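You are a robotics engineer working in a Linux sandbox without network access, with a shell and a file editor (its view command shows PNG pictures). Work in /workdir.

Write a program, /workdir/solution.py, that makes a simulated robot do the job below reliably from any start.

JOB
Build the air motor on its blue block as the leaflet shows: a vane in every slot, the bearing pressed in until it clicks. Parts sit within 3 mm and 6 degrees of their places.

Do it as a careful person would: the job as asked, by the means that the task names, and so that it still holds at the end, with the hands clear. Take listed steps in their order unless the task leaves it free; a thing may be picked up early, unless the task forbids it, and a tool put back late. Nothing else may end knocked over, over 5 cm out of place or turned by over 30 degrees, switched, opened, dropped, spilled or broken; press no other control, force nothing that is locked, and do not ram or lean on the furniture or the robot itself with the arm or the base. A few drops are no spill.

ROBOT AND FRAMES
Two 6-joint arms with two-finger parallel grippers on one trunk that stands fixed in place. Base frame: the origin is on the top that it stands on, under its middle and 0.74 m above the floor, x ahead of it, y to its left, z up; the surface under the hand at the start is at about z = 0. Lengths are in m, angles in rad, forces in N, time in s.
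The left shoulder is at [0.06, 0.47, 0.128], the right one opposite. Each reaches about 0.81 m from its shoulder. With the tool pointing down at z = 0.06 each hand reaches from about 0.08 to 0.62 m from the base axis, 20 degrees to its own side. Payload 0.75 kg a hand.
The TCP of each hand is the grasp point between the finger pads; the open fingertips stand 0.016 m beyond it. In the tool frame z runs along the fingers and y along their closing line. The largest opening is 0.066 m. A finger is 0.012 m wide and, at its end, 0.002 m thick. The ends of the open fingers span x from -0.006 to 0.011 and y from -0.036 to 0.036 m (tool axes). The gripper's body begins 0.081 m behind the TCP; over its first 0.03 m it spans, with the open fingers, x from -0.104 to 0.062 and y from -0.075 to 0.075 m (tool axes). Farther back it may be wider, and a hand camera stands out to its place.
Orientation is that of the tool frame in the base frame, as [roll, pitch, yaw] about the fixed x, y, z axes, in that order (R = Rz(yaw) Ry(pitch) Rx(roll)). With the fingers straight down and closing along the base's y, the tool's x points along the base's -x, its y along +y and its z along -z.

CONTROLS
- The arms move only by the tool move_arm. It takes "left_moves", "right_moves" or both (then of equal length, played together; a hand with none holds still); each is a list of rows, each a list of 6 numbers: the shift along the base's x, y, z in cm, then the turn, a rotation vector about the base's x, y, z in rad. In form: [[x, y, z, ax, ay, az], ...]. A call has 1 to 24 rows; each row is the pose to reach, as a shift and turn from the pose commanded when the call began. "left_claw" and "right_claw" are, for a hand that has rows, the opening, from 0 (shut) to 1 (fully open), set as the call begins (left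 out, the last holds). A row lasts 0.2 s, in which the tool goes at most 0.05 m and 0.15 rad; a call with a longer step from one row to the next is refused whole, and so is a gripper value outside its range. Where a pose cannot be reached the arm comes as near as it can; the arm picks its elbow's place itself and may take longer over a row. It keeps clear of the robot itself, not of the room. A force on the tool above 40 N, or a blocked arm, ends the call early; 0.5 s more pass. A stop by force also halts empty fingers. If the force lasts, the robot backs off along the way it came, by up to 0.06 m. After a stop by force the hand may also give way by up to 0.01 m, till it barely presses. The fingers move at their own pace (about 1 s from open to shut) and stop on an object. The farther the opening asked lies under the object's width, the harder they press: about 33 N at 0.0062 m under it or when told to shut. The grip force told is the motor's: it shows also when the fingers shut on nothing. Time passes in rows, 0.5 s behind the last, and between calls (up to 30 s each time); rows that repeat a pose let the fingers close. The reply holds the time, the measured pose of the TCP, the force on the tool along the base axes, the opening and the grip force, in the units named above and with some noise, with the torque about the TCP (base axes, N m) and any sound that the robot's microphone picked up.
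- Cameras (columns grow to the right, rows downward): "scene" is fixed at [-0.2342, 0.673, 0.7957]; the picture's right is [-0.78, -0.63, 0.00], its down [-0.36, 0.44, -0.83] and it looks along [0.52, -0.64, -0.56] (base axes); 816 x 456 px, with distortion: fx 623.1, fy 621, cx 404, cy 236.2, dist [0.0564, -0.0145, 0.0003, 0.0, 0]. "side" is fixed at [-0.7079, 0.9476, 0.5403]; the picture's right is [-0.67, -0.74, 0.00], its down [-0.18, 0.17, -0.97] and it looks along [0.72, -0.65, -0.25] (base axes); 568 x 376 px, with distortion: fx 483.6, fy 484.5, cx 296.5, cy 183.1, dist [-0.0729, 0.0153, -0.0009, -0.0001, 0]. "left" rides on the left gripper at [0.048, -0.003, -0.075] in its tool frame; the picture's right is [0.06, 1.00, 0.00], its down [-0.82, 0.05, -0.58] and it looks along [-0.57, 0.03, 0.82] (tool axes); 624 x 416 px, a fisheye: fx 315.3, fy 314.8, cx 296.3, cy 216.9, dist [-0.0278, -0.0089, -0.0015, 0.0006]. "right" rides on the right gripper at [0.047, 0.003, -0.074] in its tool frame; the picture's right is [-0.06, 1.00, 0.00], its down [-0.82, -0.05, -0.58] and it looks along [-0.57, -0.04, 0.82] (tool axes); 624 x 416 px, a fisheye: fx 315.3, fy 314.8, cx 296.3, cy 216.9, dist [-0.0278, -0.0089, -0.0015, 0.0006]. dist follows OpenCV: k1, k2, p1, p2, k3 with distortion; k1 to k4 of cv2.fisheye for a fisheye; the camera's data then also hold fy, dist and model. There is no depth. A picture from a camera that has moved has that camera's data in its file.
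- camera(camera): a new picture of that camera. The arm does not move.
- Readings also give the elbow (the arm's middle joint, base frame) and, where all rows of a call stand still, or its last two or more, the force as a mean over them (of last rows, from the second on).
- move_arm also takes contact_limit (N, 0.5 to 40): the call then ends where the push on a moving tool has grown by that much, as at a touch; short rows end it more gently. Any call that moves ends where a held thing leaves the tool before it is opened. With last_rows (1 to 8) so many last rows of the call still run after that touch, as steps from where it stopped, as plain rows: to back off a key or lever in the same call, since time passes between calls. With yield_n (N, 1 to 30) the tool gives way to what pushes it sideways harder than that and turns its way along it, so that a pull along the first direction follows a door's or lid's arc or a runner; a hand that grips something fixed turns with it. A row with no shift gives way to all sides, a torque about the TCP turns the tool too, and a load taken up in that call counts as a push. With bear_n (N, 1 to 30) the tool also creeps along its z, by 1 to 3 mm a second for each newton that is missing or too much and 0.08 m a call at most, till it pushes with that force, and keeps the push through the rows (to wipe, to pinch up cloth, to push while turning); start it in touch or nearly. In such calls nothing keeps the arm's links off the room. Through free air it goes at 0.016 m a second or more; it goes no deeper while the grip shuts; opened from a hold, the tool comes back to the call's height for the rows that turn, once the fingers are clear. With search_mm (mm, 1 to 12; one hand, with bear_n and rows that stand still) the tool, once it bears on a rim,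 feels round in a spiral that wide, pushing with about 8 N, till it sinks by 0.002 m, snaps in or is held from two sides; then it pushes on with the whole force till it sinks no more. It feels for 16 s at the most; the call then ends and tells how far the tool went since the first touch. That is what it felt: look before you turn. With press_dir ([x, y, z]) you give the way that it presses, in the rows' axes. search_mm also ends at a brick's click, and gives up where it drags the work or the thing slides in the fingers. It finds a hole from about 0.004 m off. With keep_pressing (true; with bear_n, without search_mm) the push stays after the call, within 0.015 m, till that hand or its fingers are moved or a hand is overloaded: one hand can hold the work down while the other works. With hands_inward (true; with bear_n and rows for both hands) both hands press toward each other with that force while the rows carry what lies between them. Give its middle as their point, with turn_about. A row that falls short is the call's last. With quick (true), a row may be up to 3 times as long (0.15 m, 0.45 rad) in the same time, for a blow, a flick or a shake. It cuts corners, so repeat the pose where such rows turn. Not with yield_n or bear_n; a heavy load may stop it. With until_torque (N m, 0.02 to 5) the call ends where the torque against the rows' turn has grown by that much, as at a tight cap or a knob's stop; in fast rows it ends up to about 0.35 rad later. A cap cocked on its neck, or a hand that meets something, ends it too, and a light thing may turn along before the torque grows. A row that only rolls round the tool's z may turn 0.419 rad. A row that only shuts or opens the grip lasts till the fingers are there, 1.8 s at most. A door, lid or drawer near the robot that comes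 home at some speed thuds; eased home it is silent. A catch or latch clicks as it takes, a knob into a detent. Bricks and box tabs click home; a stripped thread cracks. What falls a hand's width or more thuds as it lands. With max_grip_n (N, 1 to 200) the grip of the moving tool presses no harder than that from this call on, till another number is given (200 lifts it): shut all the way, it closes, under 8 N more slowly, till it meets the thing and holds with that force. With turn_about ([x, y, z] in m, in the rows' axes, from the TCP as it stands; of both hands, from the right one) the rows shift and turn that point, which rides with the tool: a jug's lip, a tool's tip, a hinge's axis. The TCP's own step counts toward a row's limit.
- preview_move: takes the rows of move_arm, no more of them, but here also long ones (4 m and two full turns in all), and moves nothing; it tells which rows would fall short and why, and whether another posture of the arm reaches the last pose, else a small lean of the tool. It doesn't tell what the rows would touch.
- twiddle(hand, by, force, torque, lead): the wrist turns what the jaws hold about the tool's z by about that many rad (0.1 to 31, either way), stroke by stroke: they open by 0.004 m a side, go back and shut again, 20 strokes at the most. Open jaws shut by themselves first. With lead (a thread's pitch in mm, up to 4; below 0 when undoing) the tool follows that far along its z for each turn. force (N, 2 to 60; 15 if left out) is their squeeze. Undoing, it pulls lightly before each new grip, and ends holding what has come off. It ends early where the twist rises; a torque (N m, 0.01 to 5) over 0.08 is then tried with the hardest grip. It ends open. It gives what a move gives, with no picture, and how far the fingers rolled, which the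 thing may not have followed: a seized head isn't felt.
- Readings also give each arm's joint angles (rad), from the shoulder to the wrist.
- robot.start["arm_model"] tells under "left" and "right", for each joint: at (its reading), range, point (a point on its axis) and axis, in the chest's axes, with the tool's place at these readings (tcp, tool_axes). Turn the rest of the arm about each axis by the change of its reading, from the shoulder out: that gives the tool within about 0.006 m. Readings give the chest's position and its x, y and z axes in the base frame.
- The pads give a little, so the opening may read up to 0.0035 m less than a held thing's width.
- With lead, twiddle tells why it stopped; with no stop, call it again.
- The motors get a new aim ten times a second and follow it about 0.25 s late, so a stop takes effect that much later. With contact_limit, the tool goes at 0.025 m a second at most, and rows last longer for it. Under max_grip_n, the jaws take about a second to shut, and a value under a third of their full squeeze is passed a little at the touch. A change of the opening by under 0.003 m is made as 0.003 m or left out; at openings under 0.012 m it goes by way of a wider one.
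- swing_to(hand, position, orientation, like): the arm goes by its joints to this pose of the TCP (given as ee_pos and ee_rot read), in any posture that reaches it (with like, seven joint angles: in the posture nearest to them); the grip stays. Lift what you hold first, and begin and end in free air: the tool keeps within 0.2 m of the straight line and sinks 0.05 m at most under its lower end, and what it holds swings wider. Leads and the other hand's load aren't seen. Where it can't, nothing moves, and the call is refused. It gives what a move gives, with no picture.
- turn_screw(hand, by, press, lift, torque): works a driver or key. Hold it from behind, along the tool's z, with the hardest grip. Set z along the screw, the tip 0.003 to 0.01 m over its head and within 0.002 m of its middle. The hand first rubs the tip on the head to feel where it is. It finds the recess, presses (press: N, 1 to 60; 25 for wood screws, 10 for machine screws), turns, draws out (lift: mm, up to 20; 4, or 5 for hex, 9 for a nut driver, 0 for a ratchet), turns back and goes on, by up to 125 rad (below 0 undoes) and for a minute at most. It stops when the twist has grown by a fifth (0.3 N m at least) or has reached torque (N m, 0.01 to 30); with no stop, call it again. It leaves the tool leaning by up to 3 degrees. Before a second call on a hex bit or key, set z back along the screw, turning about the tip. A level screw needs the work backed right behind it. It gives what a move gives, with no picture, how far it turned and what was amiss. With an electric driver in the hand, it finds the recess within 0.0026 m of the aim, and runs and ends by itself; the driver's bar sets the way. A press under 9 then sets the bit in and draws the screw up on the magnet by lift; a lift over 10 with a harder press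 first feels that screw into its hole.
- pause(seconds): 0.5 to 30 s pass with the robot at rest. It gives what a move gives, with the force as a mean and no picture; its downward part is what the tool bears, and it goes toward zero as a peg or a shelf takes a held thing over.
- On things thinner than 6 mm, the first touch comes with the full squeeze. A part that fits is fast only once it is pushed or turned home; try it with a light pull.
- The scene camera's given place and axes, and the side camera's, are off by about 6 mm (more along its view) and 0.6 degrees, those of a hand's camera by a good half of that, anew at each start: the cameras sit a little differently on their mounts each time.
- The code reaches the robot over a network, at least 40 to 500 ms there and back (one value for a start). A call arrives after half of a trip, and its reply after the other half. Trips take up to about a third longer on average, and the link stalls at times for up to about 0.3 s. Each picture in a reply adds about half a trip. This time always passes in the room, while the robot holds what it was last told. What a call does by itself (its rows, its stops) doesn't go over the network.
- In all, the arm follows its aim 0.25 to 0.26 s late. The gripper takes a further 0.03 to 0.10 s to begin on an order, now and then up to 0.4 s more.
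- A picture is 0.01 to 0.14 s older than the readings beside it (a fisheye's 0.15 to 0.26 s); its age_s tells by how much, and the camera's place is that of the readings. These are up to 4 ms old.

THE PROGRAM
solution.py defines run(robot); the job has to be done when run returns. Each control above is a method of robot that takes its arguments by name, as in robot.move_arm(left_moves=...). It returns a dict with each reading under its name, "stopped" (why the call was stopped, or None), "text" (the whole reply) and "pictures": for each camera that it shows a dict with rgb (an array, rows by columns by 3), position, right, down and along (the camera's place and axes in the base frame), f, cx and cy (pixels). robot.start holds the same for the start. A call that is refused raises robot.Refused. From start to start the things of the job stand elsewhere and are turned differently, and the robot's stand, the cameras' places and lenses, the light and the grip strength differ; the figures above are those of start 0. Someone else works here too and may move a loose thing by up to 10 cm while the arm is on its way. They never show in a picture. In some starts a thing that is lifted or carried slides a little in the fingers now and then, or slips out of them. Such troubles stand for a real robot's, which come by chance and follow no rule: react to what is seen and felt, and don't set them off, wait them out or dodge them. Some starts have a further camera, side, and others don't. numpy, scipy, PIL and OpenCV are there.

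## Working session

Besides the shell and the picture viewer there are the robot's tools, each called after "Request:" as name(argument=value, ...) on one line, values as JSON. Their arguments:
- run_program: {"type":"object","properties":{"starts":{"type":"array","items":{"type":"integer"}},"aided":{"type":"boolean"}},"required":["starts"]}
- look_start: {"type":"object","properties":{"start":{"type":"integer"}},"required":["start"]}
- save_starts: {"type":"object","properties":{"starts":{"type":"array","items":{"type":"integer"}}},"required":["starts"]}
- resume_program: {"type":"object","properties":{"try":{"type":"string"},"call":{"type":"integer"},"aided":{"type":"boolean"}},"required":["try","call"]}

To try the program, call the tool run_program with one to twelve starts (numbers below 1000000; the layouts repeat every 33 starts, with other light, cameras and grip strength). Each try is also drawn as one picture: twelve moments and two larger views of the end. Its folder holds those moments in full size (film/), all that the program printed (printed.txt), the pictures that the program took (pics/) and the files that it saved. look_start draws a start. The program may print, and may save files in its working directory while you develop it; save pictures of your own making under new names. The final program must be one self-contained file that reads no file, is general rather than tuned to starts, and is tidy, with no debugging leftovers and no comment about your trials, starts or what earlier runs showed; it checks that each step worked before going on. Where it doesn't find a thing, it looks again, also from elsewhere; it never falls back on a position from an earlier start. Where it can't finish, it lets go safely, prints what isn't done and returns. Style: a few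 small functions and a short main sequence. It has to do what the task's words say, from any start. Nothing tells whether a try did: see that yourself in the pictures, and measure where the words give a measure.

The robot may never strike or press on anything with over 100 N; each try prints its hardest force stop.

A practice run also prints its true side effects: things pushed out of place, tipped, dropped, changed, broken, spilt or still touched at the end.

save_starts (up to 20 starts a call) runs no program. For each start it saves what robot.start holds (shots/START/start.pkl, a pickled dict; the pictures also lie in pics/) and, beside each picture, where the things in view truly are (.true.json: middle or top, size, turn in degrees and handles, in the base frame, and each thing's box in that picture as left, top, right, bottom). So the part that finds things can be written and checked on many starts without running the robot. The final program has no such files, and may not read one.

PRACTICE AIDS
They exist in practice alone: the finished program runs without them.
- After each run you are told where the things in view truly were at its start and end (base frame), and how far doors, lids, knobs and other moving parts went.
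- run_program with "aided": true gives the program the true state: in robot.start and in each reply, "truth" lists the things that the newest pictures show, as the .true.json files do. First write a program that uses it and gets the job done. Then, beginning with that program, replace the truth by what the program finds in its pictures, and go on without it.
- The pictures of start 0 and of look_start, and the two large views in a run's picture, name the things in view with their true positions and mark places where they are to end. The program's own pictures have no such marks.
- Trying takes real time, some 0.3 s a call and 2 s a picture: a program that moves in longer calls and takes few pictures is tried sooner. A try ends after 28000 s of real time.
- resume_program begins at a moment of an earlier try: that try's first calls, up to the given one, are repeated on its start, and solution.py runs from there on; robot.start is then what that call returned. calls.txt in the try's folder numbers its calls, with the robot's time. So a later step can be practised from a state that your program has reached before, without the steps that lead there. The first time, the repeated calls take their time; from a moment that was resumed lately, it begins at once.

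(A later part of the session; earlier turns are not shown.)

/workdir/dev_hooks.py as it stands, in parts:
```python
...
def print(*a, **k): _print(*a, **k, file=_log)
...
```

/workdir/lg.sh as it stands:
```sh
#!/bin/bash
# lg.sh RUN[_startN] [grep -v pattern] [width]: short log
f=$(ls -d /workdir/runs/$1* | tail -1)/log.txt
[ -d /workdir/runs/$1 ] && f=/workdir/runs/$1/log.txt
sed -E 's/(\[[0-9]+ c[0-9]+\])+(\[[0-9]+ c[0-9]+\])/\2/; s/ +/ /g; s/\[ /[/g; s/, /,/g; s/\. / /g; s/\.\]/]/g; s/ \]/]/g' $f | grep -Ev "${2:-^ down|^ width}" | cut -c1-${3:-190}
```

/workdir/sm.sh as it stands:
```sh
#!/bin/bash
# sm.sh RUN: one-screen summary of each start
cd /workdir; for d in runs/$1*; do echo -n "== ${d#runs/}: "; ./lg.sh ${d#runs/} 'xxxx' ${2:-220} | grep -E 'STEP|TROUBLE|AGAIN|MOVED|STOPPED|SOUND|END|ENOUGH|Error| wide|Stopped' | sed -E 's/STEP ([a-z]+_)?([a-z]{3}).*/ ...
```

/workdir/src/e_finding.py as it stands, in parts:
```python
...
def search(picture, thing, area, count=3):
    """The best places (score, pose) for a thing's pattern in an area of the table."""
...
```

Request:
run_program(starts=[73,82,85,89,91,93,97,70,86,76,68,81], aided=true)

```text
start 73: the program ran to its end; ended at 1346 s after 756 calls; force stops 0; side effects: none; picture: runs/060_start73/film.png
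truly, at the start (base frame, m): motor bench block middle [0.382, -0.178, 0.017], turned 57.0 degrees; motor cylinder middle [0.178, 0.049, 0.023], turned -100.0 degrees; dowel pin middle [0.267, 0.173, 0.039], turned -81.0 degrees; motor rotor middle [0.193, -0.074, 0.042], turned 34.0 degrees; rotor vane middle [0.158, -0.187, 0.028], turned -1.0 degrees; rotor vane middle [0.157, -0.223, 0.028], turned -1.0 degrees; rotor vane middle [0.157, -0.259, 0.028], turned -1.0 degrees; rotor vane middle [0.156, -0.295, 0.028], turned -1.0 degrees; rotor vane middle [0.156, -0.331, 0.028], turned -1.0 degrees; rotor vane middle [0.155, -0.367, 0.028], turned -1.0 degrees; front end plate middle [0.401, -0.385, 0.006], turned -40.0 degrees; ball bearing middle [0.318, -0.465, 0.004], turned -165.0 degrees; vane holder middle [0.156, -0.277, 0.009], turned -91.0 degrees; rotor holder middle [0.261, 0.211, 0.01], turned -81.0 degrees; fuse stand middle [0.275, 0.79, 0.007], turned 0.0 degrees
truly, at the end (base frame, m): motor bench block middle [0.381, -0.178, 0.017], turned 57.0 degrees; motor cylinder middle [0.381, -0.178, 0.053], turned 56.0 degrees; dowel pin middle [0.361, -0.164, 0.048], turned -179.0 degrees; motor rotor middle [0.381, -0.177, 0.061], turned 115.0 degrees; rotor vane middle [0.375, -0.164, 0.052], turned -68.0 degrees; rotor vane middle [0.371, -0.191, 0.052], turned 52.0 degrees; rotor vane middle [0.389, -0.195, 0.052], turned 111.0 degrees; rotor vane middle [0.391, -0.164, 0.052], turned -128.0 degrees; rotor vane middle [0.401, -0.179, 0.052], turned 170.0 degrees; rotor vane middle [0.367, -0.176, 0.052], turned -8.0 degrees; front end plate middle [0.381, -0.177, 0.081], turned 57.0 degrees; ball bearing middle [0.381, -0.177, 0.085], turned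 -140.0 degrees; vane holder middle [0.186, -0.26, 0.009], turned -90.0 degrees

start 82: the program ran to its end; ended at 2031 s after 904 calls; force stops 0; side effects: none; picture: runs/060_start82/film.png
truly, at the start (base frame, m): motor bench block middle [0.247, 0.091, 0.017], turned -88.0 degrees; motor cylinder middle [0.448, 0.089, 0.023], turned -174.0 degrees; dowel pin middle [0.276, 0.226, 0.039], turned -77.0 degrees; motor rotor middle [0.364, 0.057, 0.042], turned -120.0 degrees; rotor vane middle [0.091, -0.107, 0.028], turned 27.0 degrees; rotor vane middle [0.107, -0.139, 0.028], turned 27.0 degrees; rotor vane middle [0.124, -0.171, 0.028], turned 27.0 degrees; rotor vane middle [0.14, -0.203, 0.028], turned 27.0 degrees; rotor vane middle [0.157, -0.235, 0.028], turned 27.0 degrees; rotor vane middle [0.173, -0.267, 0.028], turned 27.0 degrees; front end plate middle [0.297, -0.117, 0.006], turned 157.0 degrees; ball bearing middle [0.128, -0.036, 0.004], turned 1.0 degrees; rotor holder middle [0.267, 0.263, 0.01], turned -77.0 degrees; vane holder middle [0.132, -0.187, 0.009], turned -63.0 degrees; air motor leaflet middle [0.619, -0.047, 0.133], turned -88.0 degrees
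truly, at the end (base frame, m): motor bench block middle [0.247, 0.091, 0.017], turned -88.0 degrees; motor cylinder middle [0.247, 0.091, 0.053], turned -89.0 degrees; dowel pin middle [0.272, 0.092, 0.049], turned -179.0 degrees; motor rotor middle [0.247, 0.091, 0.061], turned 146.0 degrees; rotor vane middle [0.232, 0.102, 0.052], turned -38.0 degrees; rotor vane middle [0.248, 0.107, 0.052], turned -97.0 degrees; rotor vane middle [0.23, 0.083, 0.052], turned 22.0 degrees; rotor vane middle [0.246, 0.074, 0.052], turned 82.0 degrees; rotor vane middle [0.26, 0.083, 0.052], turned 143.0 degrees; rotor vane middle [0.261, 0.098, 0.052], turned -156.0 degrees; front end plate middle [0.247, 0.091, 0.081], turned -89.0 degrees; ball bearing middle [0.247, 0.091, 0.085], turned -30.0 degrees; rotor holder middle [0.267, 0.262, 0.01], turned -77.0 degrees

start 85: the program ran to its end; ended at 1658 s after 817 calls; force stops 0; side effects: none; picture: runs/060_start85/film.png
truly, at the start (base frame, m): motor bench block middle [0.42, 0.122, 0.017], turned -180.0 degrees; motor cylinder middle [0.327, -0.195, 0.023], turned -167.0 degrees; dowel pin middle [0.152, 0.224, 0.039], turned -93.0 degrees; motor rotor middle [0.281, 0.13, 0.042], turned 101.0 degrees; rotor vane middle [0.132, -0.044, 0.028], turned 24.0 degrees; rotor vane middle [0.146, -0.077, 0.028], turned 24.0 degrees; rotor vane middle [0.161, -0.11, 0.028], turned 24.0 degrees; rotor vane middle [0.175, -0.142, 0.028], turned 24.0 degrees; rotor vane middle [0.19, -0.175, 0.028], turned 24.0 degrees; rotor vane middle [0.204, -0.208, 0.028], turned 24.0 degrees; front end plate middle [0.128, 0.062, 0.006], turned -95.0 degrees; ball bearing middle [0.46, -0.265, 0.004], turned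 -54.0 degrees; vane holder middle [0.168, -0.126, 0.009], turned -66.0 degrees; rotor holder middle [0.154, 0.262, 0.01], turned -93.0 degrees; air motor leaflet middle [0.599, 0.006, 0.133], turned -90.0 degrees
truly, at the end (base frame, m): motor bench block middle [0.42, 0.122, 0.017], turned -180.0 degrees; motor cylinder middle [0.42, 0.121, 0.053], turned 180.0 degrees; dowel pin middle [0.42, 0.097, 0.048], turned 31.0 degrees; motor rotor middle [0.42, 0.121, 0.061], turned 57.0 degrees; rotor vane middle [0.43, 0.137, 0.052], turned 52.0 degrees; rotor vane middle [0.411, 0.139, 0.052], turned 112.0 degrees; rotor vane middle [0.402, 0.123, 0.052], turned -7.0 degrees; rotor vane middle [0.411, 0.109, 0.052], turned 54.0 degrees; rotor vane middle [0.426, 0.108, 0.052], turned 114.0 degrees; rotor vane middle [0.436, 0.12, 0.052], turned 174.0 degrees; front end plate middle [0.42, 0.121, 0.081], turned 180.0 degrees; ball bearing middle [0.42, 0.121, 0.085], turned -87.0 degrees

start 89: the program ran to its end; ended at 1694 s after 829 calls; force stops 0; side effects: none; picture: runs/060_start89/film.png
truly, at the start (base frame, m): motor bench block middle [0.287, 0.052, 0.017], turned -116.0 degrees; motor cylinder middle [0.419, 0.088, 0.023], turned -14.0 degrees; dowel pin middle [0.197, 0.206, 0.039], turned -103.0 degrees; motor rotor middle [0.295, 0.17, 0.042], turned 104.0 degrees; rotor vane middle [0.282, -0.105, 0.028], turned -6.0 degrees; rotor vane middle [0.278, -0.141, 0.028], turned -6.0 degrees; rotor vane middle [0.275, -0.177, 0.028], turned -6.0 degrees; rotor vane middle [0.271, -0.213, 0.028], turned -6.0 degrees; rotor vane middle [0.268, -0.249, 0.028], turned -6.0 degrees; rotor vane middle [0.264, -0.284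, 0.028], turned -6.0 degrees; front end plate middle [0.429, -0.32, 0.006], turned -7.0 degrees; ball bearing middle [0.425, -0.04, 0.004], turned -38.0 degrees; vane holder middle [0.273, -0.195, 0.009], turned -96.0 degrees; rotor holder middle [0.206, 0.243, 0.01], turned -103.0 degrees; air motor leaflet middle [0.609, -0.083, 0.133], turned -90.0 degrees
truly, at the end (base frame, m): motor bench block middle [0.287, 0.052, 0.017], turned -116.0 degrees; motor cylinder middle [0.288, 0.051, 0.053], turned -115.0 degrees; dowel pin middle [0.31, 0.041, 0.048], turned 154.0 degrees; motor rotor middle [0.288, 0.051, 0.061], turned 66.0 degrees; rotor vane middle [0.297, 0.039, 0.052], turned 125.0 degrees; rotor vane middle [0.303, 0.053, 0.052], turned -174.0 degrees; rotor vane middle [0.294, 0.067, 0.052], turned -115.0 degrees; rotor vane middle [0.277, 0.067, 0.052], turned -56.0 degrees; rotor vane middle [0.281, 0.036, 0.052], turned 64.0 degrees; rotor vane middle [0.268, 0.05, 0.052], turned 4.0 degrees; front end plate middle [0.288, 0.051, 0.081], turned -115.0 degrees; ball bearing middle [0.288, 0.051, 0.085], turned -35.0 degrees; rotor holder middle [0.207, 0.241, 0.01], turned -102.0 degrees

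start 91: the program ran to its end; ended at 2024 s after 1011 calls; force stops 1, the hardest at 40 N; side effects: none; picture: runs/060_start91/film.png
truly, at the start (base frame, m): motor bench block middle [0.293, 0.02, 0.017], turned -144.0 degrees; motor cylinder middle [0.287, -0.219, 0.023], turned -133.0 degrees; dowel pin middle [0.279, 0.205, 0.039], turned -85.0 degrees; motor rotor middle [0.142, 0.16, 0.042], turned -133.0 degrees; rotor vane middle [0.082, -0.125, 0.028], turned 19.0 degrees; rotor vane middle [0.094, -0.159, 0.028], turned 19.0 degrees; rotor vane middle [0.105, -0.194, 0.028], turned 19.0 degrees; rotor vane middle [0.117, -0.228, 0.028], turned 19.0 degrees; rotor vane middle [0.129, -0.262, 0.028], turned 19.0 degrees; rotor vane middle [0.14, -0.296, 0.028], turned 19.0 degrees; front end plate middle [0.194, -0.421, 0.006], turned -159.0 degrees; ball bearing middle [0.36, -0.407, 0.004], turned -137.0 degrees; air motor leaflet middle [0.544, -0.032, 0.133], turned -93.0 degrees; rotor holder middle [0.276, 0.243, 0.01], turned -85.0 degrees; vane holder middle [0.111, -0.211, 0.009], turned -71.0 degrees
truly, at the end (base frame, m): motor bench block middle [0.293, 0.02, 0.017], turned -144.0 degrees; motor cylinder middle [0.293, 0.019, 0.053], turned -143.0 degrees; dowel pin middle [0.308, 0.0, 0.048], turned -144.0 degrees; motor rotor middle [0.293, 0.02, 0.061], turned 37.0 degrees; rotor vane middle [0.292, 0.036, 0.052], turned -87.0 degrees; rotor vane middle [0.282, 0.011, 0.076], turned -163.0 degrees; rotor vane middle [0.278, 0.027, 0.052], turned -27.0 degrees; rotor vane middle [0.307, 0.014, 0.052], turned 154.0 degrees; rotor vane middle [0.295, 0.004, 0.052], turned 94.0 degrees; rotor vane middle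 [0.358, -0.266, 0.022], turned -174.0 degrees; front end plate middle [0.194, -0.421, 0.006], turned -159.0 degrees; ball bearing middle [0.36, -0.407, 0.004], turned -137.0 degrees; fuse stand middle [0.225, 0.84, 0.007], turned 0.0 degrees

start 93: the program ran to its end; ended at 1617 s after 823 calls; force stops 0; side effects: none; picture: runs/060_start93/film.png
truly, at the start (base frame, m): motor bench block middle [0.337, 0.061, 0.017], turned -122.0 degrees; motor cylinder middle [0.195, 0.019, 0.023], turned 22.0 degrees; dowel pin middle [0.233, 0.223, 0.039], turned -115.0 degrees; motor rotor middle [0.106, 0.168, 0.042], turned -157.0 degrees; rotor vane middle [0.138, -0.222, 0.028], turned 26.0 degrees; rotor vane middle [0.154, -0.255, 0.028], turned 26.0 degrees; rotor vane middle [0.17, -0.287, 0.028], turned 26.0 degrees; rotor vane middle [0.185, -0.319, 0.028], turned 26.0 degrees; rotor vane middle [0.201, -0.352, 0.028], turned 26.0 degrees; rotor vane middle [0.217, -0.384, 0.028], turned 26.0 degrees; front end plate middle [0.256, -0.112, 0.006], turned -163.0 degrees; ball bearing middle [0.119, -0.02, 0.004], turned 161.0 degrees; air motor leaflet middle [0.575, 0.03, 0.133], turned -90.0 degrees; vane holder middle [0.178, -0.303, 0.009], turned -64.0 degrees; rotor holder middle [0.248, 0.258, 0.01], turned -115.0 degrees
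truly, at the end (base frame, m): motor bench block middle [0.337, 0.061, 0.017], turned -122.0 degrees; motor cylinder middle [0.337, 0.061, 0.053], turned -123.0 degrees; dowel pin middle [0.358, 0.047, 0.048], turned 178.0 degrees; motor rotor middle [0.337, 0.06, 0.061], turned -125.0 degrees; rotor vane middle [0.327, 0.047, 0.052], turned 52.0 degrees; rotor vane middle [0.343, 0.047, 0.052], turned 112.0 degrees; rotor vane middle [0.318, 0.062, 0.052], turned -10.0 degrees; rotor vane middle [0.329, 0.078, 0.052], turned -70.0 degrees; rotor vane middle [0.347, 0.074, 0.052], turned -128.0 degrees; rotor vane middle [0.352, 0.059, 0.052], turned 172.0 degrees; front end plate middle [0.337, 0.06, 0.081], turned -122.0 degrees; ball bearing middle [0.337, 0.06, 0.085], turned -108.0 degrees; vane holder middle [0.178, -0.302, 0.009], turned -64.0 degrees; fuse stand middle [0.225, 0.84, 0.007], turned 0.0 degrees; rotor holder middle [0.249, 0.257, 0.01], turned -114.0 degrees

start 97: the program ran to its end; ended at 1414 s after 724 calls; force stops 0; side effects: none; picture: runs/060_start97/film.png
truly, at the start (base frame, m): motor bench block middle [0.221, -0.144, 0.017], turned 132.0 degrees; motor cylinder middle [0.357, -0.359, 0.023], turned 115.0 degrees; dowel pin middle [0.28, 0.05, 0.039], turned -89.0 degrees; motor rotor middle [0.368, 0.077, 0.042], turned -152.0 degrees; rotor vane middle [0.249, -0.333, 0.028], turned -11.0 degrees; rotor vane middle [0.242, -0.368, 0.028], turned -11.0 degrees; rotor vane middle [0.236, -0.403, 0.028], turned -11.0 degrees; rotor vane middle [0.229, -0.439, 0.028], turned -11.0 degrees; rotor vane middle [0.222, -0.474, 0.028], turned -11.0 degrees; rotor vane middle [0.215, -0.509, 0.028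], turned -11.0 degrees; front end plate middle [0.411, -0.133, 0.006], turned 75.0 degrees; ball bearing middle [0.339, -0.277, 0.004], turned -74.0 degrees; vane holder middle [0.232, -0.421, 0.009], turned -101.0 degrees; fuse stand middle [0.275, 0.69, 0.007], turned 0.0 degrees; air motor leaflet middle [0.595, -0.226, 0.133], turned -87.0 degrees
truly, at the end (base frame, m): motor bench block middle [0.221, -0.144, 0.017], turned 132.0 degrees; motor cylinder middle [0.221, -0.144, 0.053], turned 131.0 degrees; motor rotor middle [0.221, -0.143, 0.061], turned -46.0 degrees; rotor vane middle [0.206, -0.147, 0.052], turned 13.0 degrees; rotor vane middle [0.209, -0.132, 0.052], turned -46.0 degrees; rotor vane middle [0.216, -0.158, 0.052], turned 73.0 degrees; rotor vane middle [0.232, -0.156, 0.052], turned 133.0 degrees; rotor vane middle [0.226, -0.125, 0.052], turned -109.0 degrees; rotor vane middle [0.24, -0.139, 0.052], turned -169.0 degrees; front end plate middle [0.221, -0.143, 0.081], turned 133.0 degrees; ball bearing middle [0.221, -0.143, 0.085], turned -92.0 degrees; vane holder middle [0.236, -0.42, 0.009], turned -100.0 degrees; fuse stand middle [0.275, 0.69, 0.007], turned 0.0 degrees

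start 70: the program ran to its end; ended at 1608 s after 788 calls; force stops 0; side effects: none; picture: runs/060_start70/film.png
truly, at the start (base frame, m): motor bench block middle [0.16, -0.153, 0.017], turned 112.0 degrees; motor cylinder middle [0.16, 0.153, 0.023], turned 180.0 degrees; dowel pin middle [0.07, 0.217, 0.039], turned -56.0 degrees; motor rotor middle [0.085, 0.098, 0.042], turned -174.0 degrees; rotor vane middle [0.044, -0.094, 0.028], turned -1.0 degrees; rotor vane middle [0.043, -0.13, 0.028], turned -1.0 degrees; rotor vane middle [0.043, -0.166, 0.028], turned -1.0 degrees; rotor vane middle [0.042, -0.202, 0.028], turned -1.0 degrees; rotor vane middle [0.041, -0.238, 0.028], turned -1.0 degrees; rotor vane middle [0.041, -0.274, 0.028], turned -1.0 degrees; front end plate middle [-0.115, -0.004, 0.006], turned -42.0 degrees; ball bearing middle [0.21, 0.01, 0.004], turned -135.0 degrees; rod handle leaflet middle [0.706, 0.32, 0.113], turned 90.0 degrees
truly, at the end (base frame, m): motor bench block middle [0.16, -0.153, 0.017], turned 112.0 degrees; motor cylinder middle [0.159, -0.153, 0.053], turned 113.0 degrees; motor rotor middle [0.159, -0.153, 0.061], turned -67.0 degrees; rotor vane middle [0.166, -0.169, 0.052], turned -65.0 degrees; rotor vane middle [0.144, -0.151, 0.052], turned -5.0 degrees; rotor vane middle [0.15, -0.165, 0.052], turned -125.0 degrees; rotor vane middle [0.153, -0.137, 0.052], turned 116.0 degrees; rotor vane middle [0.179, -0.155, 0.052], turned -4.0 degrees; rotor vane middle [0.171, -0.137, 0.052], turned -123.0 degrees; front end plate middle [0.16, -0.153, 0.081], turned 113.0 degrees; ball bearing middle [0.16, -0.153, 0.085], turned -145.0 degrees

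start 86: the program ran to its end; ended at 1549 s after 829 calls; force stops 0; side effects: none; picture: runs/060_start86/film.png
truly, at the start (base frame, m): motor bench block middle [0.363, -0.245, 0.017], turned 53.0 degrees; motor cylinder middle [0.348, 0.101, 0.023], turned 86.0 degrees; dowel pin middle [0.256, 0.192, 0.039], turned -60.0 degrees; motor rotor middle [0.136, -0.009, 0.042], turned 63.0 degrees; rotor vane middle [0.173, -0.146, 0.028], turned -26.0 degrees; rotor vane middle [0.158, -0.179, 0.028], turned -26.0 degrees; rotor vane middle [0.142, -0.211, 0.028], turned -26.0 degrees; rotor vane middle [0.126, -0.244, 0.028], turned -26.0 degrees; rotor vane middle [0.111, -0.276, 0.028], turned -26.0 degrees; rotor vane middle [0.095, -0.309, 0.028], turned -26.0 degrees; front end plate middle [0.363, -0.014, 0.006], turned -125.0 degrees; ball bearing middle [0.251, -0.326, 0.004], turned -172.0 degrees; vane holder middle [0.134, -0.227, 0.009], turned -116.0 degrees; rotor holder middle [0.237, 0.225, 0.01], turned -60.0 degrees
truly, at the end (base frame, m): motor bench block middle [0.363, -0.245, 0.017], turned 53.0 degrees; motor cylinder middle [0.363, -0.245, 0.053], turned 53.0 degrees; dowel pin middle [0.343, -0.23, 0.048], turned -159.0 degrees; motor rotor middle [0.363, -0.245, 0.061], turned 113.0 degrees; rotor vane middle [0.348, -0.243, 0.052], turned -8.0 degrees; rotor vane middle [0.357, -0.231, 0.052], turned -68.0 degrees; rotor vane middle [0.353, -0.258, 0.052], turned -131.0 degrees; rotor vane middle [0.373, -0.232, 0.052], turned 50.0 degrees; rotor vane middle [0.382, -0.248, 0.052], turned 169.0 degrees; rotor vane middle [0.37, -0.263, 0.052], turned 109.0 degrees; front end plate middle [0.363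, -0.245, 0.081], turned 54.0 degrees; ball bearing middle [0.363, -0.245, 0.085], turned -148.0 degrees; fuse stand middle [0.225, 0.84, 0.007], turned 0.0 degrees

start 76: the program ran to its end; ended at 1589 s after 763 calls; force stops 0; side effects: none; picture: runs/060_start76/film.png
truly, at the start (base frame, m): motor bench block middle [0.295, -0.085, 0.017], turned 6.0 degrees; motor cylinder middle [0.17, 0.295, 0.023], turned 91.0 degrees; dowel pin middle [0.274, 0.055, 0.039], turned -107.0 degrees; motor rotor middle [0.381, 0.04, 0.042], turned -132.0 degrees; rotor vane middle [0.154, -0.16, 0.028], turned 6.0 degrees; rotor vane middle [0.158, -0.196, 0.028], turned 6.0 degrees; rotor vane middle [0.162, -0.232, 0.028], turned 6.0 degrees; rotor vane middle [0.165, -0.267, 0.028], turned 6.0 degrees; rotor vane middle [0.169, -0.303, 0.028], turned 6.0 degrees; rotor vane middle [0.172, -0.339, 0.028], turned 6.0 degrees; front end plate middle [0.306, -0.431, 0.006], turned 24.0 degrees; ball bearing middle [0.298, -0.243, 0.004], turned -22.0 degrees; rotor holder middle [0.285, 0.091, 0.01], turned -107.0 degrees; air motor leaflet middle [0.55, -0.095, 0.133], turned -84.0 degrees; vane holder middle [0.163, -0.25, 0.009], turned -84.0 degrees
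truly, at the end (base frame, m): motor bench block middle [0.295, -0.085, 0.017], turned 6.0 degrees; motor cylinder middle [0.295, -0.084, 0.053], turned 6.0 degrees; dowel pin middle [0.293, -0.06, 0.049], turned -119.0 degrees; motor rotor middle [0.295, -0.084, 0.061], turned 66.0 degrees; rotor vane middle [0.312, -0.082, 0.052], turned -171.0 degrees; rotor vane middle [0.286, -0.072, 0.052], turned -51.0 degrees; rotor vane middle [0.301, -0.07, 0.052], turned -111.0 degrees; rotor vane middle [0.307, -0.1, 0.052], turned 131.0 degrees; rotor vane middle [0.278, -0.086, 0.052], turned 9.0 degrees; rotor vane middle [0.288, -0.102, 0.052], turned -109.0 degrees; front end plate middle [0.295, -0.084, 0.081], turned 6.0 degrees; ball bearing middle [0.295, -0.084, 0.085], turned -15.0 degrees; fuse stand middle [0.225, 0.74, 0.007], turned 0.0 degrees

start 68: the program ran to its end; ended at 1124 s after 548 calls; force stops 0; side effects: none; picture: runs/060_start68/film.png
truly, at the start (base frame, m): motor bench block middle [0.391, -0.175, 0.017], turned -9.0 degrees; motor cylinder middle [0.167, 0.115, 0.023], turned -35.0 degrees; dowel pin middle [0.294, 0.171, 0.039], turned -76.0 degrees; motor rotor middle [0.203, 0.005, 0.042], turned -158.0 degrees; rotor vane middle [0.196, -0.077, 0.028], turned 21.0 degrees; rotor vane middle [0.209, -0.111, 0.028], turned 21.0 degrees; rotor vane middle [0.221, -0.144, 0.028], turned 21.0 degrees; rotor vane middle [0.234, -0.178, 0.028], turned 21.0 degrees; rotor vane middle [0.247, -0.211, 0.028], turned 21.0 degrees; rotor vane middle [0.26, -0.245, 0.028], turned 21.0 degrees; front end plate middle [0.329, -0.348, 0.006], turned 44.0 degrees; ball bearing middle [0.393, 0.038, 0.004],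 turned -54.0 degrees; rotor holder middle [0.285, 0.208, 0.01], turned -76.0 degrees; vane holder middle [0.228, -0.161, 0.009], turned -69.0 degrees
truly, at the end (base frame, m): motor bench block middle [0.391, -0.175, 0.017], turned -9.0 degrees; motor cylinder middle [0.167, 0.115, 0.023], turned -35.0 degrees; dowel pin middle [0.07, -0.102, 0.002], turned -102.0 degrees; motor rotor middle [0.203, 0.005, 0.042], turned -158.0 degrees; rotor vane middle [0.196, -0.077, 0.028], turned 21.0 degrees; rotor vane middle [0.209, -0.111, 0.028], turned 21.0 degrees; rotor vane middle [0.221, -0.144, 0.028], turned 21.0 degrees; rotor vane middle [0.234, -0.178, 0.028], turned 21.0 degrees; rotor vane middle [0.247, -0.211, 0.028], turned 21.0 degrees; rotor vane middle [0.26, -0.245, 0.028], turned 21.0 degrees; front end plate middle [0.329, -0.348, 0.006], turned 44.0 degrees; ball bearing middle [0.393, 0.038, 0.004], turned -54.0 degrees

start 81: the program ran to its end; ended at 1537 s after 812 calls; force stops 0; side effects: none; picture: runs/060_start81/film.png
truly, at the start (base frame, m): motor bench block middle [0.416, 0.014, 0.017], turned 150.0 degrees; motor cylinder middle [0.117, 0.296, 0.023], turned -78.0 degrees; dowel pin middle [0.301, 0.183, 0.039], turned -82.0 degrees; motor rotor middle [0.238, -0.041, 0.042], turned 60.0 degrees; rotor vane middle [0.265, -0.179, 0.028], turned -4.0 degrees; rotor vane middle [0.263, -0.215, 0.028], turned -4.0 degrees; rotor vane middle [0.261, -0.251, 0.028], turned -4.0 degrees; rotor vane middle [0.258, -0.287, 0.028], turned -4.0 degrees; rotor vane middle [0.256, -0.323, 0.028], turned -4.0 degrees; rotor vane middle [0.254, -0.359, 0.028], turned -4.0 degrees; front end plate middle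 [0.104, -0.166, 0.006], turned 52.0 degrees; ball bearing middle [0.365, -0.201, 0.004], turned -34.0 degrees; rotor holder middle [0.296, 0.221, 0.01], turned -82.0 degrees; vane holder middle [0.259, -0.269, 0.009], turned -94.0 degrees; air motor leaflet middle [0.614, -0.03, 0.133], turned -90.0 degrees
truly, at the end (base frame, m): motor bench block middle [0.416, 0.014, 0.017], turned 150.0 degrees; motor cylinder middle [0.416, 0.013, 0.053], turned 151.0 degrees; dowel pin middle [0.404, -0.008, 0.048], turned 0.0 degrees; motor rotor middle [0.417, 0.013, 0.061], turned 87.0 degrees; rotor vane middle [0.43, 0.005, 0.052], turned 145.0 degrees; rotor vane middle [0.433, 0.021, 0.052], turned -156.0 degrees; rotor vane middle [0.418, 0.033, 0.052], turned -97.0 degrees; rotor vane middle [0.402, 0.023, 0.052], turned -35.0 degrees; rotor vane middle [0.416, -0.002, 0.052], turned 85.0 degrees; rotor vane middle [0.403, 0.006, 0.052], turned 26.0 degrees; front end plate middle [0.416, 0.013, 0.081], turned 150.0 degrees; ball bearing middle [0.416, 0.013, 0.085], turned -61.0 degrees; fuse stand middle [0.275, 0.84, 0.007], turned 0.0 degrees; vane holder middle [0.261, -0.267, 0.009], turned -94.0 degrees
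```

```bash
cd /workdir && ./sm.sh 060 | cut -c1-420; cat > t47.py <<'E'
import re,glob,sys,numpy as np
R={}
for d in sorted(glob.glob('runs/%s*'%sys.argv[1])):
    last=None
    for l in open(d+'/log.txt'):
        m=re.search(r'EXP (\w+) ?(-?[\d.]+)? ?([\d.]+)? (\[.*\])',l)
        if not m: continue
        v=eval(m[4])
        if m[1]=='start': print(d[-2:],v)
        else:
            for a,r in v:
                p=[r0 for a0,r0 in last if abs((a-a0-np.degrees(float(m[2]))+180)%360-180)<25]
                if p and 70<a<230 and p[0]<19: R.setdefault(m[1],[]).append(r-p[0])
        last=v
for k,v in R.items(): print(k,len(v),np.mean(v).round(2),np.std(v).round(2))
E
python t47.py 060
```

```text
== 060_start68: ove;bea;par;pin; AGAIN; AGAIN; AGAIN; AGAIN; AGAIN; AGAIN; AGAIN; AGAIN;!pin does not go in; AGAIN; AGAIN; AGAIN; AGAIN; AGAIN; AGAIN; AGAIN; AGAIN;!pin does not go in; AGAIN; AGAIN; AGAIN; AGAIN; AGAIN; AGAIN; AGAIN; AGAIN;!pin does not go in; AGAIN; AGAIN; AGAIN; AGAIN; AGAIN; AGAIN; AGAIN; AGAIN;!pin does not go in;Stopped;END 548 1468 [[]];
== 060_start70: ove;bea;par;pin;cyl;pin;rot;w;rot;van;van;van;van;van;van;van;pla;SLIP;thud;!arm met something on its way;bea;bea;snap;END 788 2462 [cyl [0 1 53] 0/0,pin [0 25 48] -56/0,rot [0 1 61] -179/0,pla [0 0 81] 0/0,bea [0 0 85] 103/0,[(52,15.6,0),(52,16.1,0),(52,17.1,0),(52,17.5,0),(52,19.1,0),(52,19.4,0)]];
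== 060_start73: ove;bea;par;pin;cyl;pin;rot;rot;van;MOVED vane holder [0.157,-0.277,0.009] -91.0 -> [0.184,-0.261,0.011] -90.0 0;van; AGAIN;van;van;van;van;van;pla;SLIP;!arm met something on its way;bea;bea;snap;END 756 2189 [cyl [0 0 53] 0/0,pin [1 24 48] 123/1,rot [1 1 61] 58/0,pla [1 1 81] 0/0,bea [1 1 85] 163/0,[(52,14.1,0),(52,15.2,0),(52,16.4,0),(52,17.2,0),(52,18.8,0),(52,20.0,0)]];
== 060_start76: ove;bea;par;pin;cyl;pin;rot;rot;van;van;van;van;van;van;van;pla;bea;bea;snap;END 763 2370 [cyl [0 1 53] 0/0,pin [1 25 49] -125/1,rot [0 1 61] 59/0,pla [0 1 81] 0/0,bea [0 1 85] -20/0,[(52,15.8,0),(52,16.2,0),(52,17.0,0),(52,17.3,0),(52,18.4,0),(52,19.2,0)]];
== 060_start81: ove;bea;par;pin;cyl;pin;w;rot;w;rot;van;w;van;van;w;!vane cannot be seen;van;van;van;van;pla;w;bea;bea;snap;END 812 2359 [cyl [-1 1 53] 0/0,pin [-1 25 48] -150/0,rot [-1 0 61] -63/0,pla [-1 1 81] 0/0,bea [-1 1 85] 149/0,[(52,15.3,0),(52,16.0,0),(52,16.6,0),(52,16.6,0),(52,18.4,0),(52,19.1,0);
== 060_start82: ove;bea;par;MOVED motor cylinder [0.448,0.089,0.023] -174.0 -> [0.43,0.018,0.023] -175.0 0;pin;cyl;pin;rot; AGAIN; AGAIN;rot;van;van;van;van;van;van;van;pla;bea;bea;snap;END 904 2874 [cyl [0 0 53] 0/0,pin [0 25 49] -91/1,rot [0 0 61] -126/0,pla [0 0 81] 0/0,bea [0 0 85] 58/0,[(52,15.3,0),(52,15.7,0),(52,16.0,0),(52,17.0,0),(52,18.6,0),(52,18.8,0)]];
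== 060_start85: ove;bea;par;pin;cyl;pin;rot;rot;van;van;van;van;van;van;van;pla;SLIP;!arm met something on its way;bea;bea;snap;END 817 2431 [cyl [0 1 53] 0/0,pin [0 25 48] -149/1,rot [0 1 61] -122/0,pla [0 1 81] 0/0,bea [0 1 85] 93/0,[(52,15.2,0),(52,15.8,0),(52,16.1,0),(52,18.0,0),(52,18.0,0),(52,19.2,0)]];
== 060_start86: ove;bea;!block cannot be measured;par;pin;w;cyl;pin;w;rot;rot;van;van;van;van;van;van;van;pla; AGAIN;bea;bea;snap;END 829 2380 [cyl [0 0 53] 0/0,pin [0 25 48] 148/1,rot [0 0 61] 59/0,pla [0 0 81] 0/0,bea [0 0 85] 158/0,[(52,15.1,0),(52,15.2,0),(52,16.4,0),(52,16.4,0),(52,19.2,0),(52,19.3,0)]];
== 060_start89: ove;bea;par;pin;cyl;MOVED motor cylinder [0.419,0.088,0.023] -14.0 -> [0.455,0.046,0.023] -10.0 0;w;!cylinder cannot be seen;pin;rot; AGAIN;w;rot;van;van;van;van;van;van;[195 c546] AGAIN;van;pla;w;bea;bea;snap;END 829 2545 [cyl [0 1 53] 0/0,pin [0 25 48] -90/1,rot [0 1 61] -178/0,pla [0 1 81] 0/0,bea [0 1 85] 81/0,[(52,16.0,0),(52,16.4,0),(52,16.6,0),(52,17.1,0),(52,18.0,0),(52,19.1,0)]];
== 060_start91: ove;bea;par;pin;cyl;pin;rot;rot;van; AGAIN;van;van;van;van;[182 c505] AGAIN;STOPPED; AGAIN;[199 c538] AGAIN;van; AGAIN; AGAIN;[239 c648] AGAIN; AGAIN; AGAIN; AGAIN; AGAIN; AGAIN;!vane does not go in; AGAIN; AGAIN;[286 c751] AGAIN; AGAIN; AGAIN; AGAIN; AGAIN; AGAIN;!vane does not go in; AGAIN; AGAIN; AGAIN; AGAIN; AGAIN; AGAIN; AGAIN; AGAIN;!vane does not go in; AGAIN; AGAIN; AGAIN; AGAIN; AGAIN; AGAIN
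== 060_start93: ove;bea;par;pin;cyl;pin;rot;rot;van;w;van;van;w;w;van;van;w;van;van;pla;bea;w;bea;snap;END 823 2417 [cyl [0 0 53] 0/0,pin [1 25 48] -59/0,rot [1 1 61] -2/0,pla [1 1 81] 0/0,bea [1 1 85] 13/0,[(52,15.1,0),(52,15.2,0),(52,16.4,0),(52,17.2,0),(52,18.8,0),(52,19.0,0)]];
== 060_start97: ove;bea;par;pin;w;cyl;pin;rot;w;rot;van;van;van;van;van;[162 c430] AGAIN;van;van;pla;bea;bea;snap;END 724 2204 [cyl [0 0 53] 0/0,pin [1 25 48] 121/0,rot [1 -1 61] -178/0,pla [1 -1 81] 0/0,bea [1 -1 85] 136/0,[(52,14.9,0),(52,15.3,0),(52,16.3,0),(52,17.0,0),(52,19.6,0),(52,19.6,0)]];
70 [(31, 15.0), (89, 16.2), (149, 14.1), (210, 16.4), (272, 14.3), (330, 15.1)]
73 [(29, 15.0), (89, 14.4), (153, 13.9), (208, 14.0), (269, 14.4), (331, 14.8)]
76 [(25, 15.3), (83, 15.0), (147, 15.7), (206, 16.6), (267, 17.0), (327, 15.7)]
81 [(30, 16.0), (88, 15.3), (149, 16.1), (210, 16.0), (273, 15.7), (334, 15.8)]
82 [(40, 14.9), (99, 15.3), (156, 16.2), (215, 16.4), (276, 14.1), (338, 14.9)]
85 [(28, 14.8), (90, 17.0), (149, 17.5), (209, 16.1), (270, 16.0), (329, 13.9)]
86 [(29, 15.1), (87, 14.2), (150, 17.5), (208, 14.1), (270, 13.6), (330, 15.2)]
89 [(18, 16.1), (78, 16.4), (139, 15.2), (201, 13.0), (262, 14.4), (321, 16.6)]
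93 [(28, 15.0), (90, 15.3), (151, 16.1), (208, 17.0), (267, 15.8), (326, 14.3)]
97 [(28, 14.9), (89, 13.5), (153, 14.6), (212, 14.6), (270, 14.9), (330, 14.3)]
lift 84 0.87 0.75
slow 120 0.62 0.87
wiggle 29 1.78 1.11
plain 36 0.94 0.8
```

```bash
cd /workdir && for s in 70 73 85; do echo == $s; ./lg.sh 060_start$s 'guess' 330 | sed -n '/STEP set_plate/,/STEP set_bear/p' | grep -E "plan|round|width|held|STOP|SOUND|spot|truth|down" | sed -E 's/^\[[0-9]+ c/c/; s/truth.*(\(.plate[^)]*\)).*/truth \1/' | cut -c1-200; done; ./lg.sh 060_start68 'guess' 150 | sed -n '/STEP set_pin/,$p' | head -34
```

```text
== 70
c650] spot front plate True 132 121 [-8.36 -2.25] true-off [-13 1] -0
plan front plate right 3.56 lean 0.3 [2.09 0.63 1.39 -0.39 1.12 -1.54] [0.18 0.33 1.9 0.23 1.08 0.79]
c661] round [0.01 -0.24 -0.17 4.07 1.6] [(112,75)]
 width 0.0568 33.0
c664] held 104 79 [-0.3 -0.53 -1.16 106.71 12.66] true [13 -0 1] tilt 1
 down [0.68 -0.25 9.81 6.32 -2.97] 3.8 true [3 -8 0] tilt 6
 down [0.09 -0.27 2.68 5.21 -6.96] 3.7 true [4 -9 0] tilt 6
 down [-0.42 0.05 -0.35 4.4 1.03] 6.5 true [3 -9 1] tilt 1
 down [-0.41 0.06 -0.53 5.54 3.64] 9.9 true [3 -9 1] tilt 1
c677] spot front plate True 132 119 [0.29 0.11] true-off [-3 9] 1
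plan front plate right 2.04 lean 0.0 [0.33 0.24 2.01 -0.06 0.88 0.84] [1.29 0.03 2 -0.06 1.1 0.83]
c685] round [0.04 -0.04 -0.38 5.13 2.57] [(132,104)]
 width 0.0575 32.4
c688] held 122 108 [-0.09 -0.13 -0.27 9.07 -0.15] true [4 -9 0] tilt 0
STOPPED stopped in row 19 (right hand): the held thing left the tool; the commanded pose is now the measured one
SOUND heard: thud
 truth ('plate',[233,-298,6],0)
c696] spot front plate True 132 111 [32.2 -30.63] true-off [-6 6] 0
plan front plate right 2.13 lean 0.0 [0.81 -0.08 2.44 -0.06 0.77 0.79] [1.29 0.03 2 -0.06 1.1 0.83]
c706] round [0.26 0.43 -0.37 5.24 -1.21] [(131,106)]
 width 0.0575 32.8
 held 122 101 [-0.06 0.28 -0.13 4.77 -3.21] true [5 -6 0] tilt 0
== 73
c643] spot front plate True 132 116 [-0.47 0.03] true-off [4 2] -1
plan front plate right 2.4 lean 0.0 [0.24 0.21 2.05 -0 0.9 2.27] [0.73 0.34 1.57 -0.01 1.25 1.06]
c652] round [-0.17 0.43 0.38 4.84 5.13] [(132,104)]
 width 0.0568 33.0
 held 123 98 [-0 -0.12 0.04 7.95 -6.81] true [-4 -2 0] tilt 0
STOPPED stopped in row 4 (right hand): the held thing left the tool; the commanded pose is now the measured one
 truth ('plate',[408,-378,6],0)
c664] spot front plate True 132 108 [1.3 4.86] true-off [4 1] -0
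plan front plate right 2.36 lean 0.0 [0.25 0.23 2.02 -0 0.91 2.19] [0.73 0.34 1.57 -0.01 1.25 1.06]
c673] round [-1.53 -0.77 -0.84 7.47 -0] [(128,97)]
 width 0.0565 33.2
 held 122 98 [0.03 -0.23 0.19 12.61 6.81] true [-4 -2 -1] tilt 0
== 85
c701] spot front plate True 132 107 [0.05 0.23] true-off [0 1] 0
plan front plate left 2.61 lean 0.15 [-1.47 0.35 1.83 0.15 0.95 1.62] [-0.7 0.46 1.37 -0.16 1.22 -2.25]
c710] round [0.08 0.2 0.1 0.11 0.73] [(112,80)]
 width 0.0574 32.8
c713] held 104 81 [0.15 -0.29 -1.51 63.57 4.2] true [0 -2 2] tilt 0
STOPPED stopped in row 5 (left hand): the held thing left the tool; the commanded pose is now the measured one
 truth ('plate',[130,51,6],0)
c722] spot front plate True 132 109 [0.56 -1.52] true-off [0 1] 0
plan front plate left 2.65 lean 0.15 [-1.46 0.36 1.82 0.14 0.92 1.9] [-0.69 0.49 1.33 -0.18 1.28 -1.98]
c731] round [0.26 -0.12 -0.25 4.05 -1.21] [(112,84)]
 width 0.0566 32.2
c734] held 104 78 [0.21 -0.16 -1.32 57.35 2.81] true [1 -2 1] tilt 0
STEP set_pin
[20 c88] spot pin stand True 85 85 [-0.11 0.3] true-off [4 -1] -0
plan pin right 4.4 lean 0.75 [1.2 0.81 1.1 0.14 0.49 -0.22] [1.07 0.52 1.55 -0.76 1.32 2]
[21 c94] settle pin [3.6 1 -1.4 8.3 -4] [(79,76),(45,45)]
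[22 c96] settle pin [-2.2 0.2 -0.1 4.8 11.5] [(78,77),(45,44)]
[23 c98] settle pin [0.8 0.1 -2.9 7.1 -3.9] [(80,80),(45,43)]
[24 c101] round [-0.01 0.2 -0.23 14.1 -3.92] [(60,47),(45,45)]
 width 0.0023 33.3
[25 c104] held 48 48 [0 -0.11 0.22 3.96 -1.91] true [-4 2 -0] tilt 1
[27 c107] peek pin 49 48 [6.33 -3.8 4.29 267.48 -2.97] true [-2 1 -4] tilt 1 
[28 c109] settle pin [-0.6 1.5 4.7 2.8 1.9] [(155,87),(49,47)]
[29 c111] settle pin [-0.2 0.8 0.9 8.1 3.8] [(158,86),(49,45)]
[30 c113] settle pin [-0.4 -0.7 -0.3 8.1 -0.7] [(158,85),(49,45)]
[31 c115] settle pin [-0.8 0.8 -0.2 3.7 -0.5] [(159,86),(49,44)]
[32 c117] lower pin 12.4 [-1.2 0 5 10.9 1.8] 4.6 [(160,89),(42,34)] true [-2 1 -4] tilt 15
[33 c119] lower pin 12.4 [-1.5 -0.4 5 11.9 3] 8.8 [(160,86),(42,33)] true [-1 1 -4] tilt 16
 AGAIN
 peek pin 50 43 [0.02 0.04 0.08 4.24 0.98] true [-0 -0 -4] tilt 15 
[35 c124] settle pin [-0.3 1.5 6.5 6.3 -0.1] [(155,85),(50,45)]
[36 c126] settle pin [-0.4 1.3 0.3 1.9 -1.7] [(159,86),(50,44)]
[37 c128] settle pin [-0.3 -0.8 -0.1 2.3 2.2] [(158,86),(50,45)]
[38 c130] settle pin [-0.1 0.1 -0.4 1.5 -1.2] [(159,89),(50,45)]
[39 c132] lower pin 12.4 [-0.7 -1 4.9 10.6 5] 5.5 [(160,87),(43,36)] true [-1 1 -4] tilt 15
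[40 c134] lower pin 12.4 [-0.9 -1 4.8 12.1 7.9] 8.0 [(161,86),(43,35)] true [-1 1 -4] tilt 16
 AGAIN
[41 c137] peek pin 50 48 [-0.15 0.15 0.2 2.28 0.74] true [-1 0 -4] tilt 15 
[42 c139] settle pin [-0.1 2 6.9 6.5 0.3] [(155,81),(50,45)]
[43 c141] settle pin [-0.6 -0.1 -0.8 3.7 -2] [(161,89),(50,47)]
[44 c143] settle pin [-0.3 0.7 -0.3 4 -0.4] [(159,87),(50,47)]
[45 c145] lower pin 12.4 [-1.2 -0 5 9.2 3.1] 3.9 [(160,87),(43,36)] true [-1 0 -4] tilt 16
[46 c147] lower pin 12.4 [-1.5 -0.2 5 14.2 1.1] 8.3 [(160,89),(43,33)] true [-1 0 -4] tilt 16
 AGAIN
[47 c150] peek pin 50 46 [-0.17 0.1 -0 0.47 -0.13] true [-1 -0 -5] tilt 15 
[48 c152] settle pin [0.3 1.2 6.9 7.6 -1.6] [(157,83),(50,48)]
```

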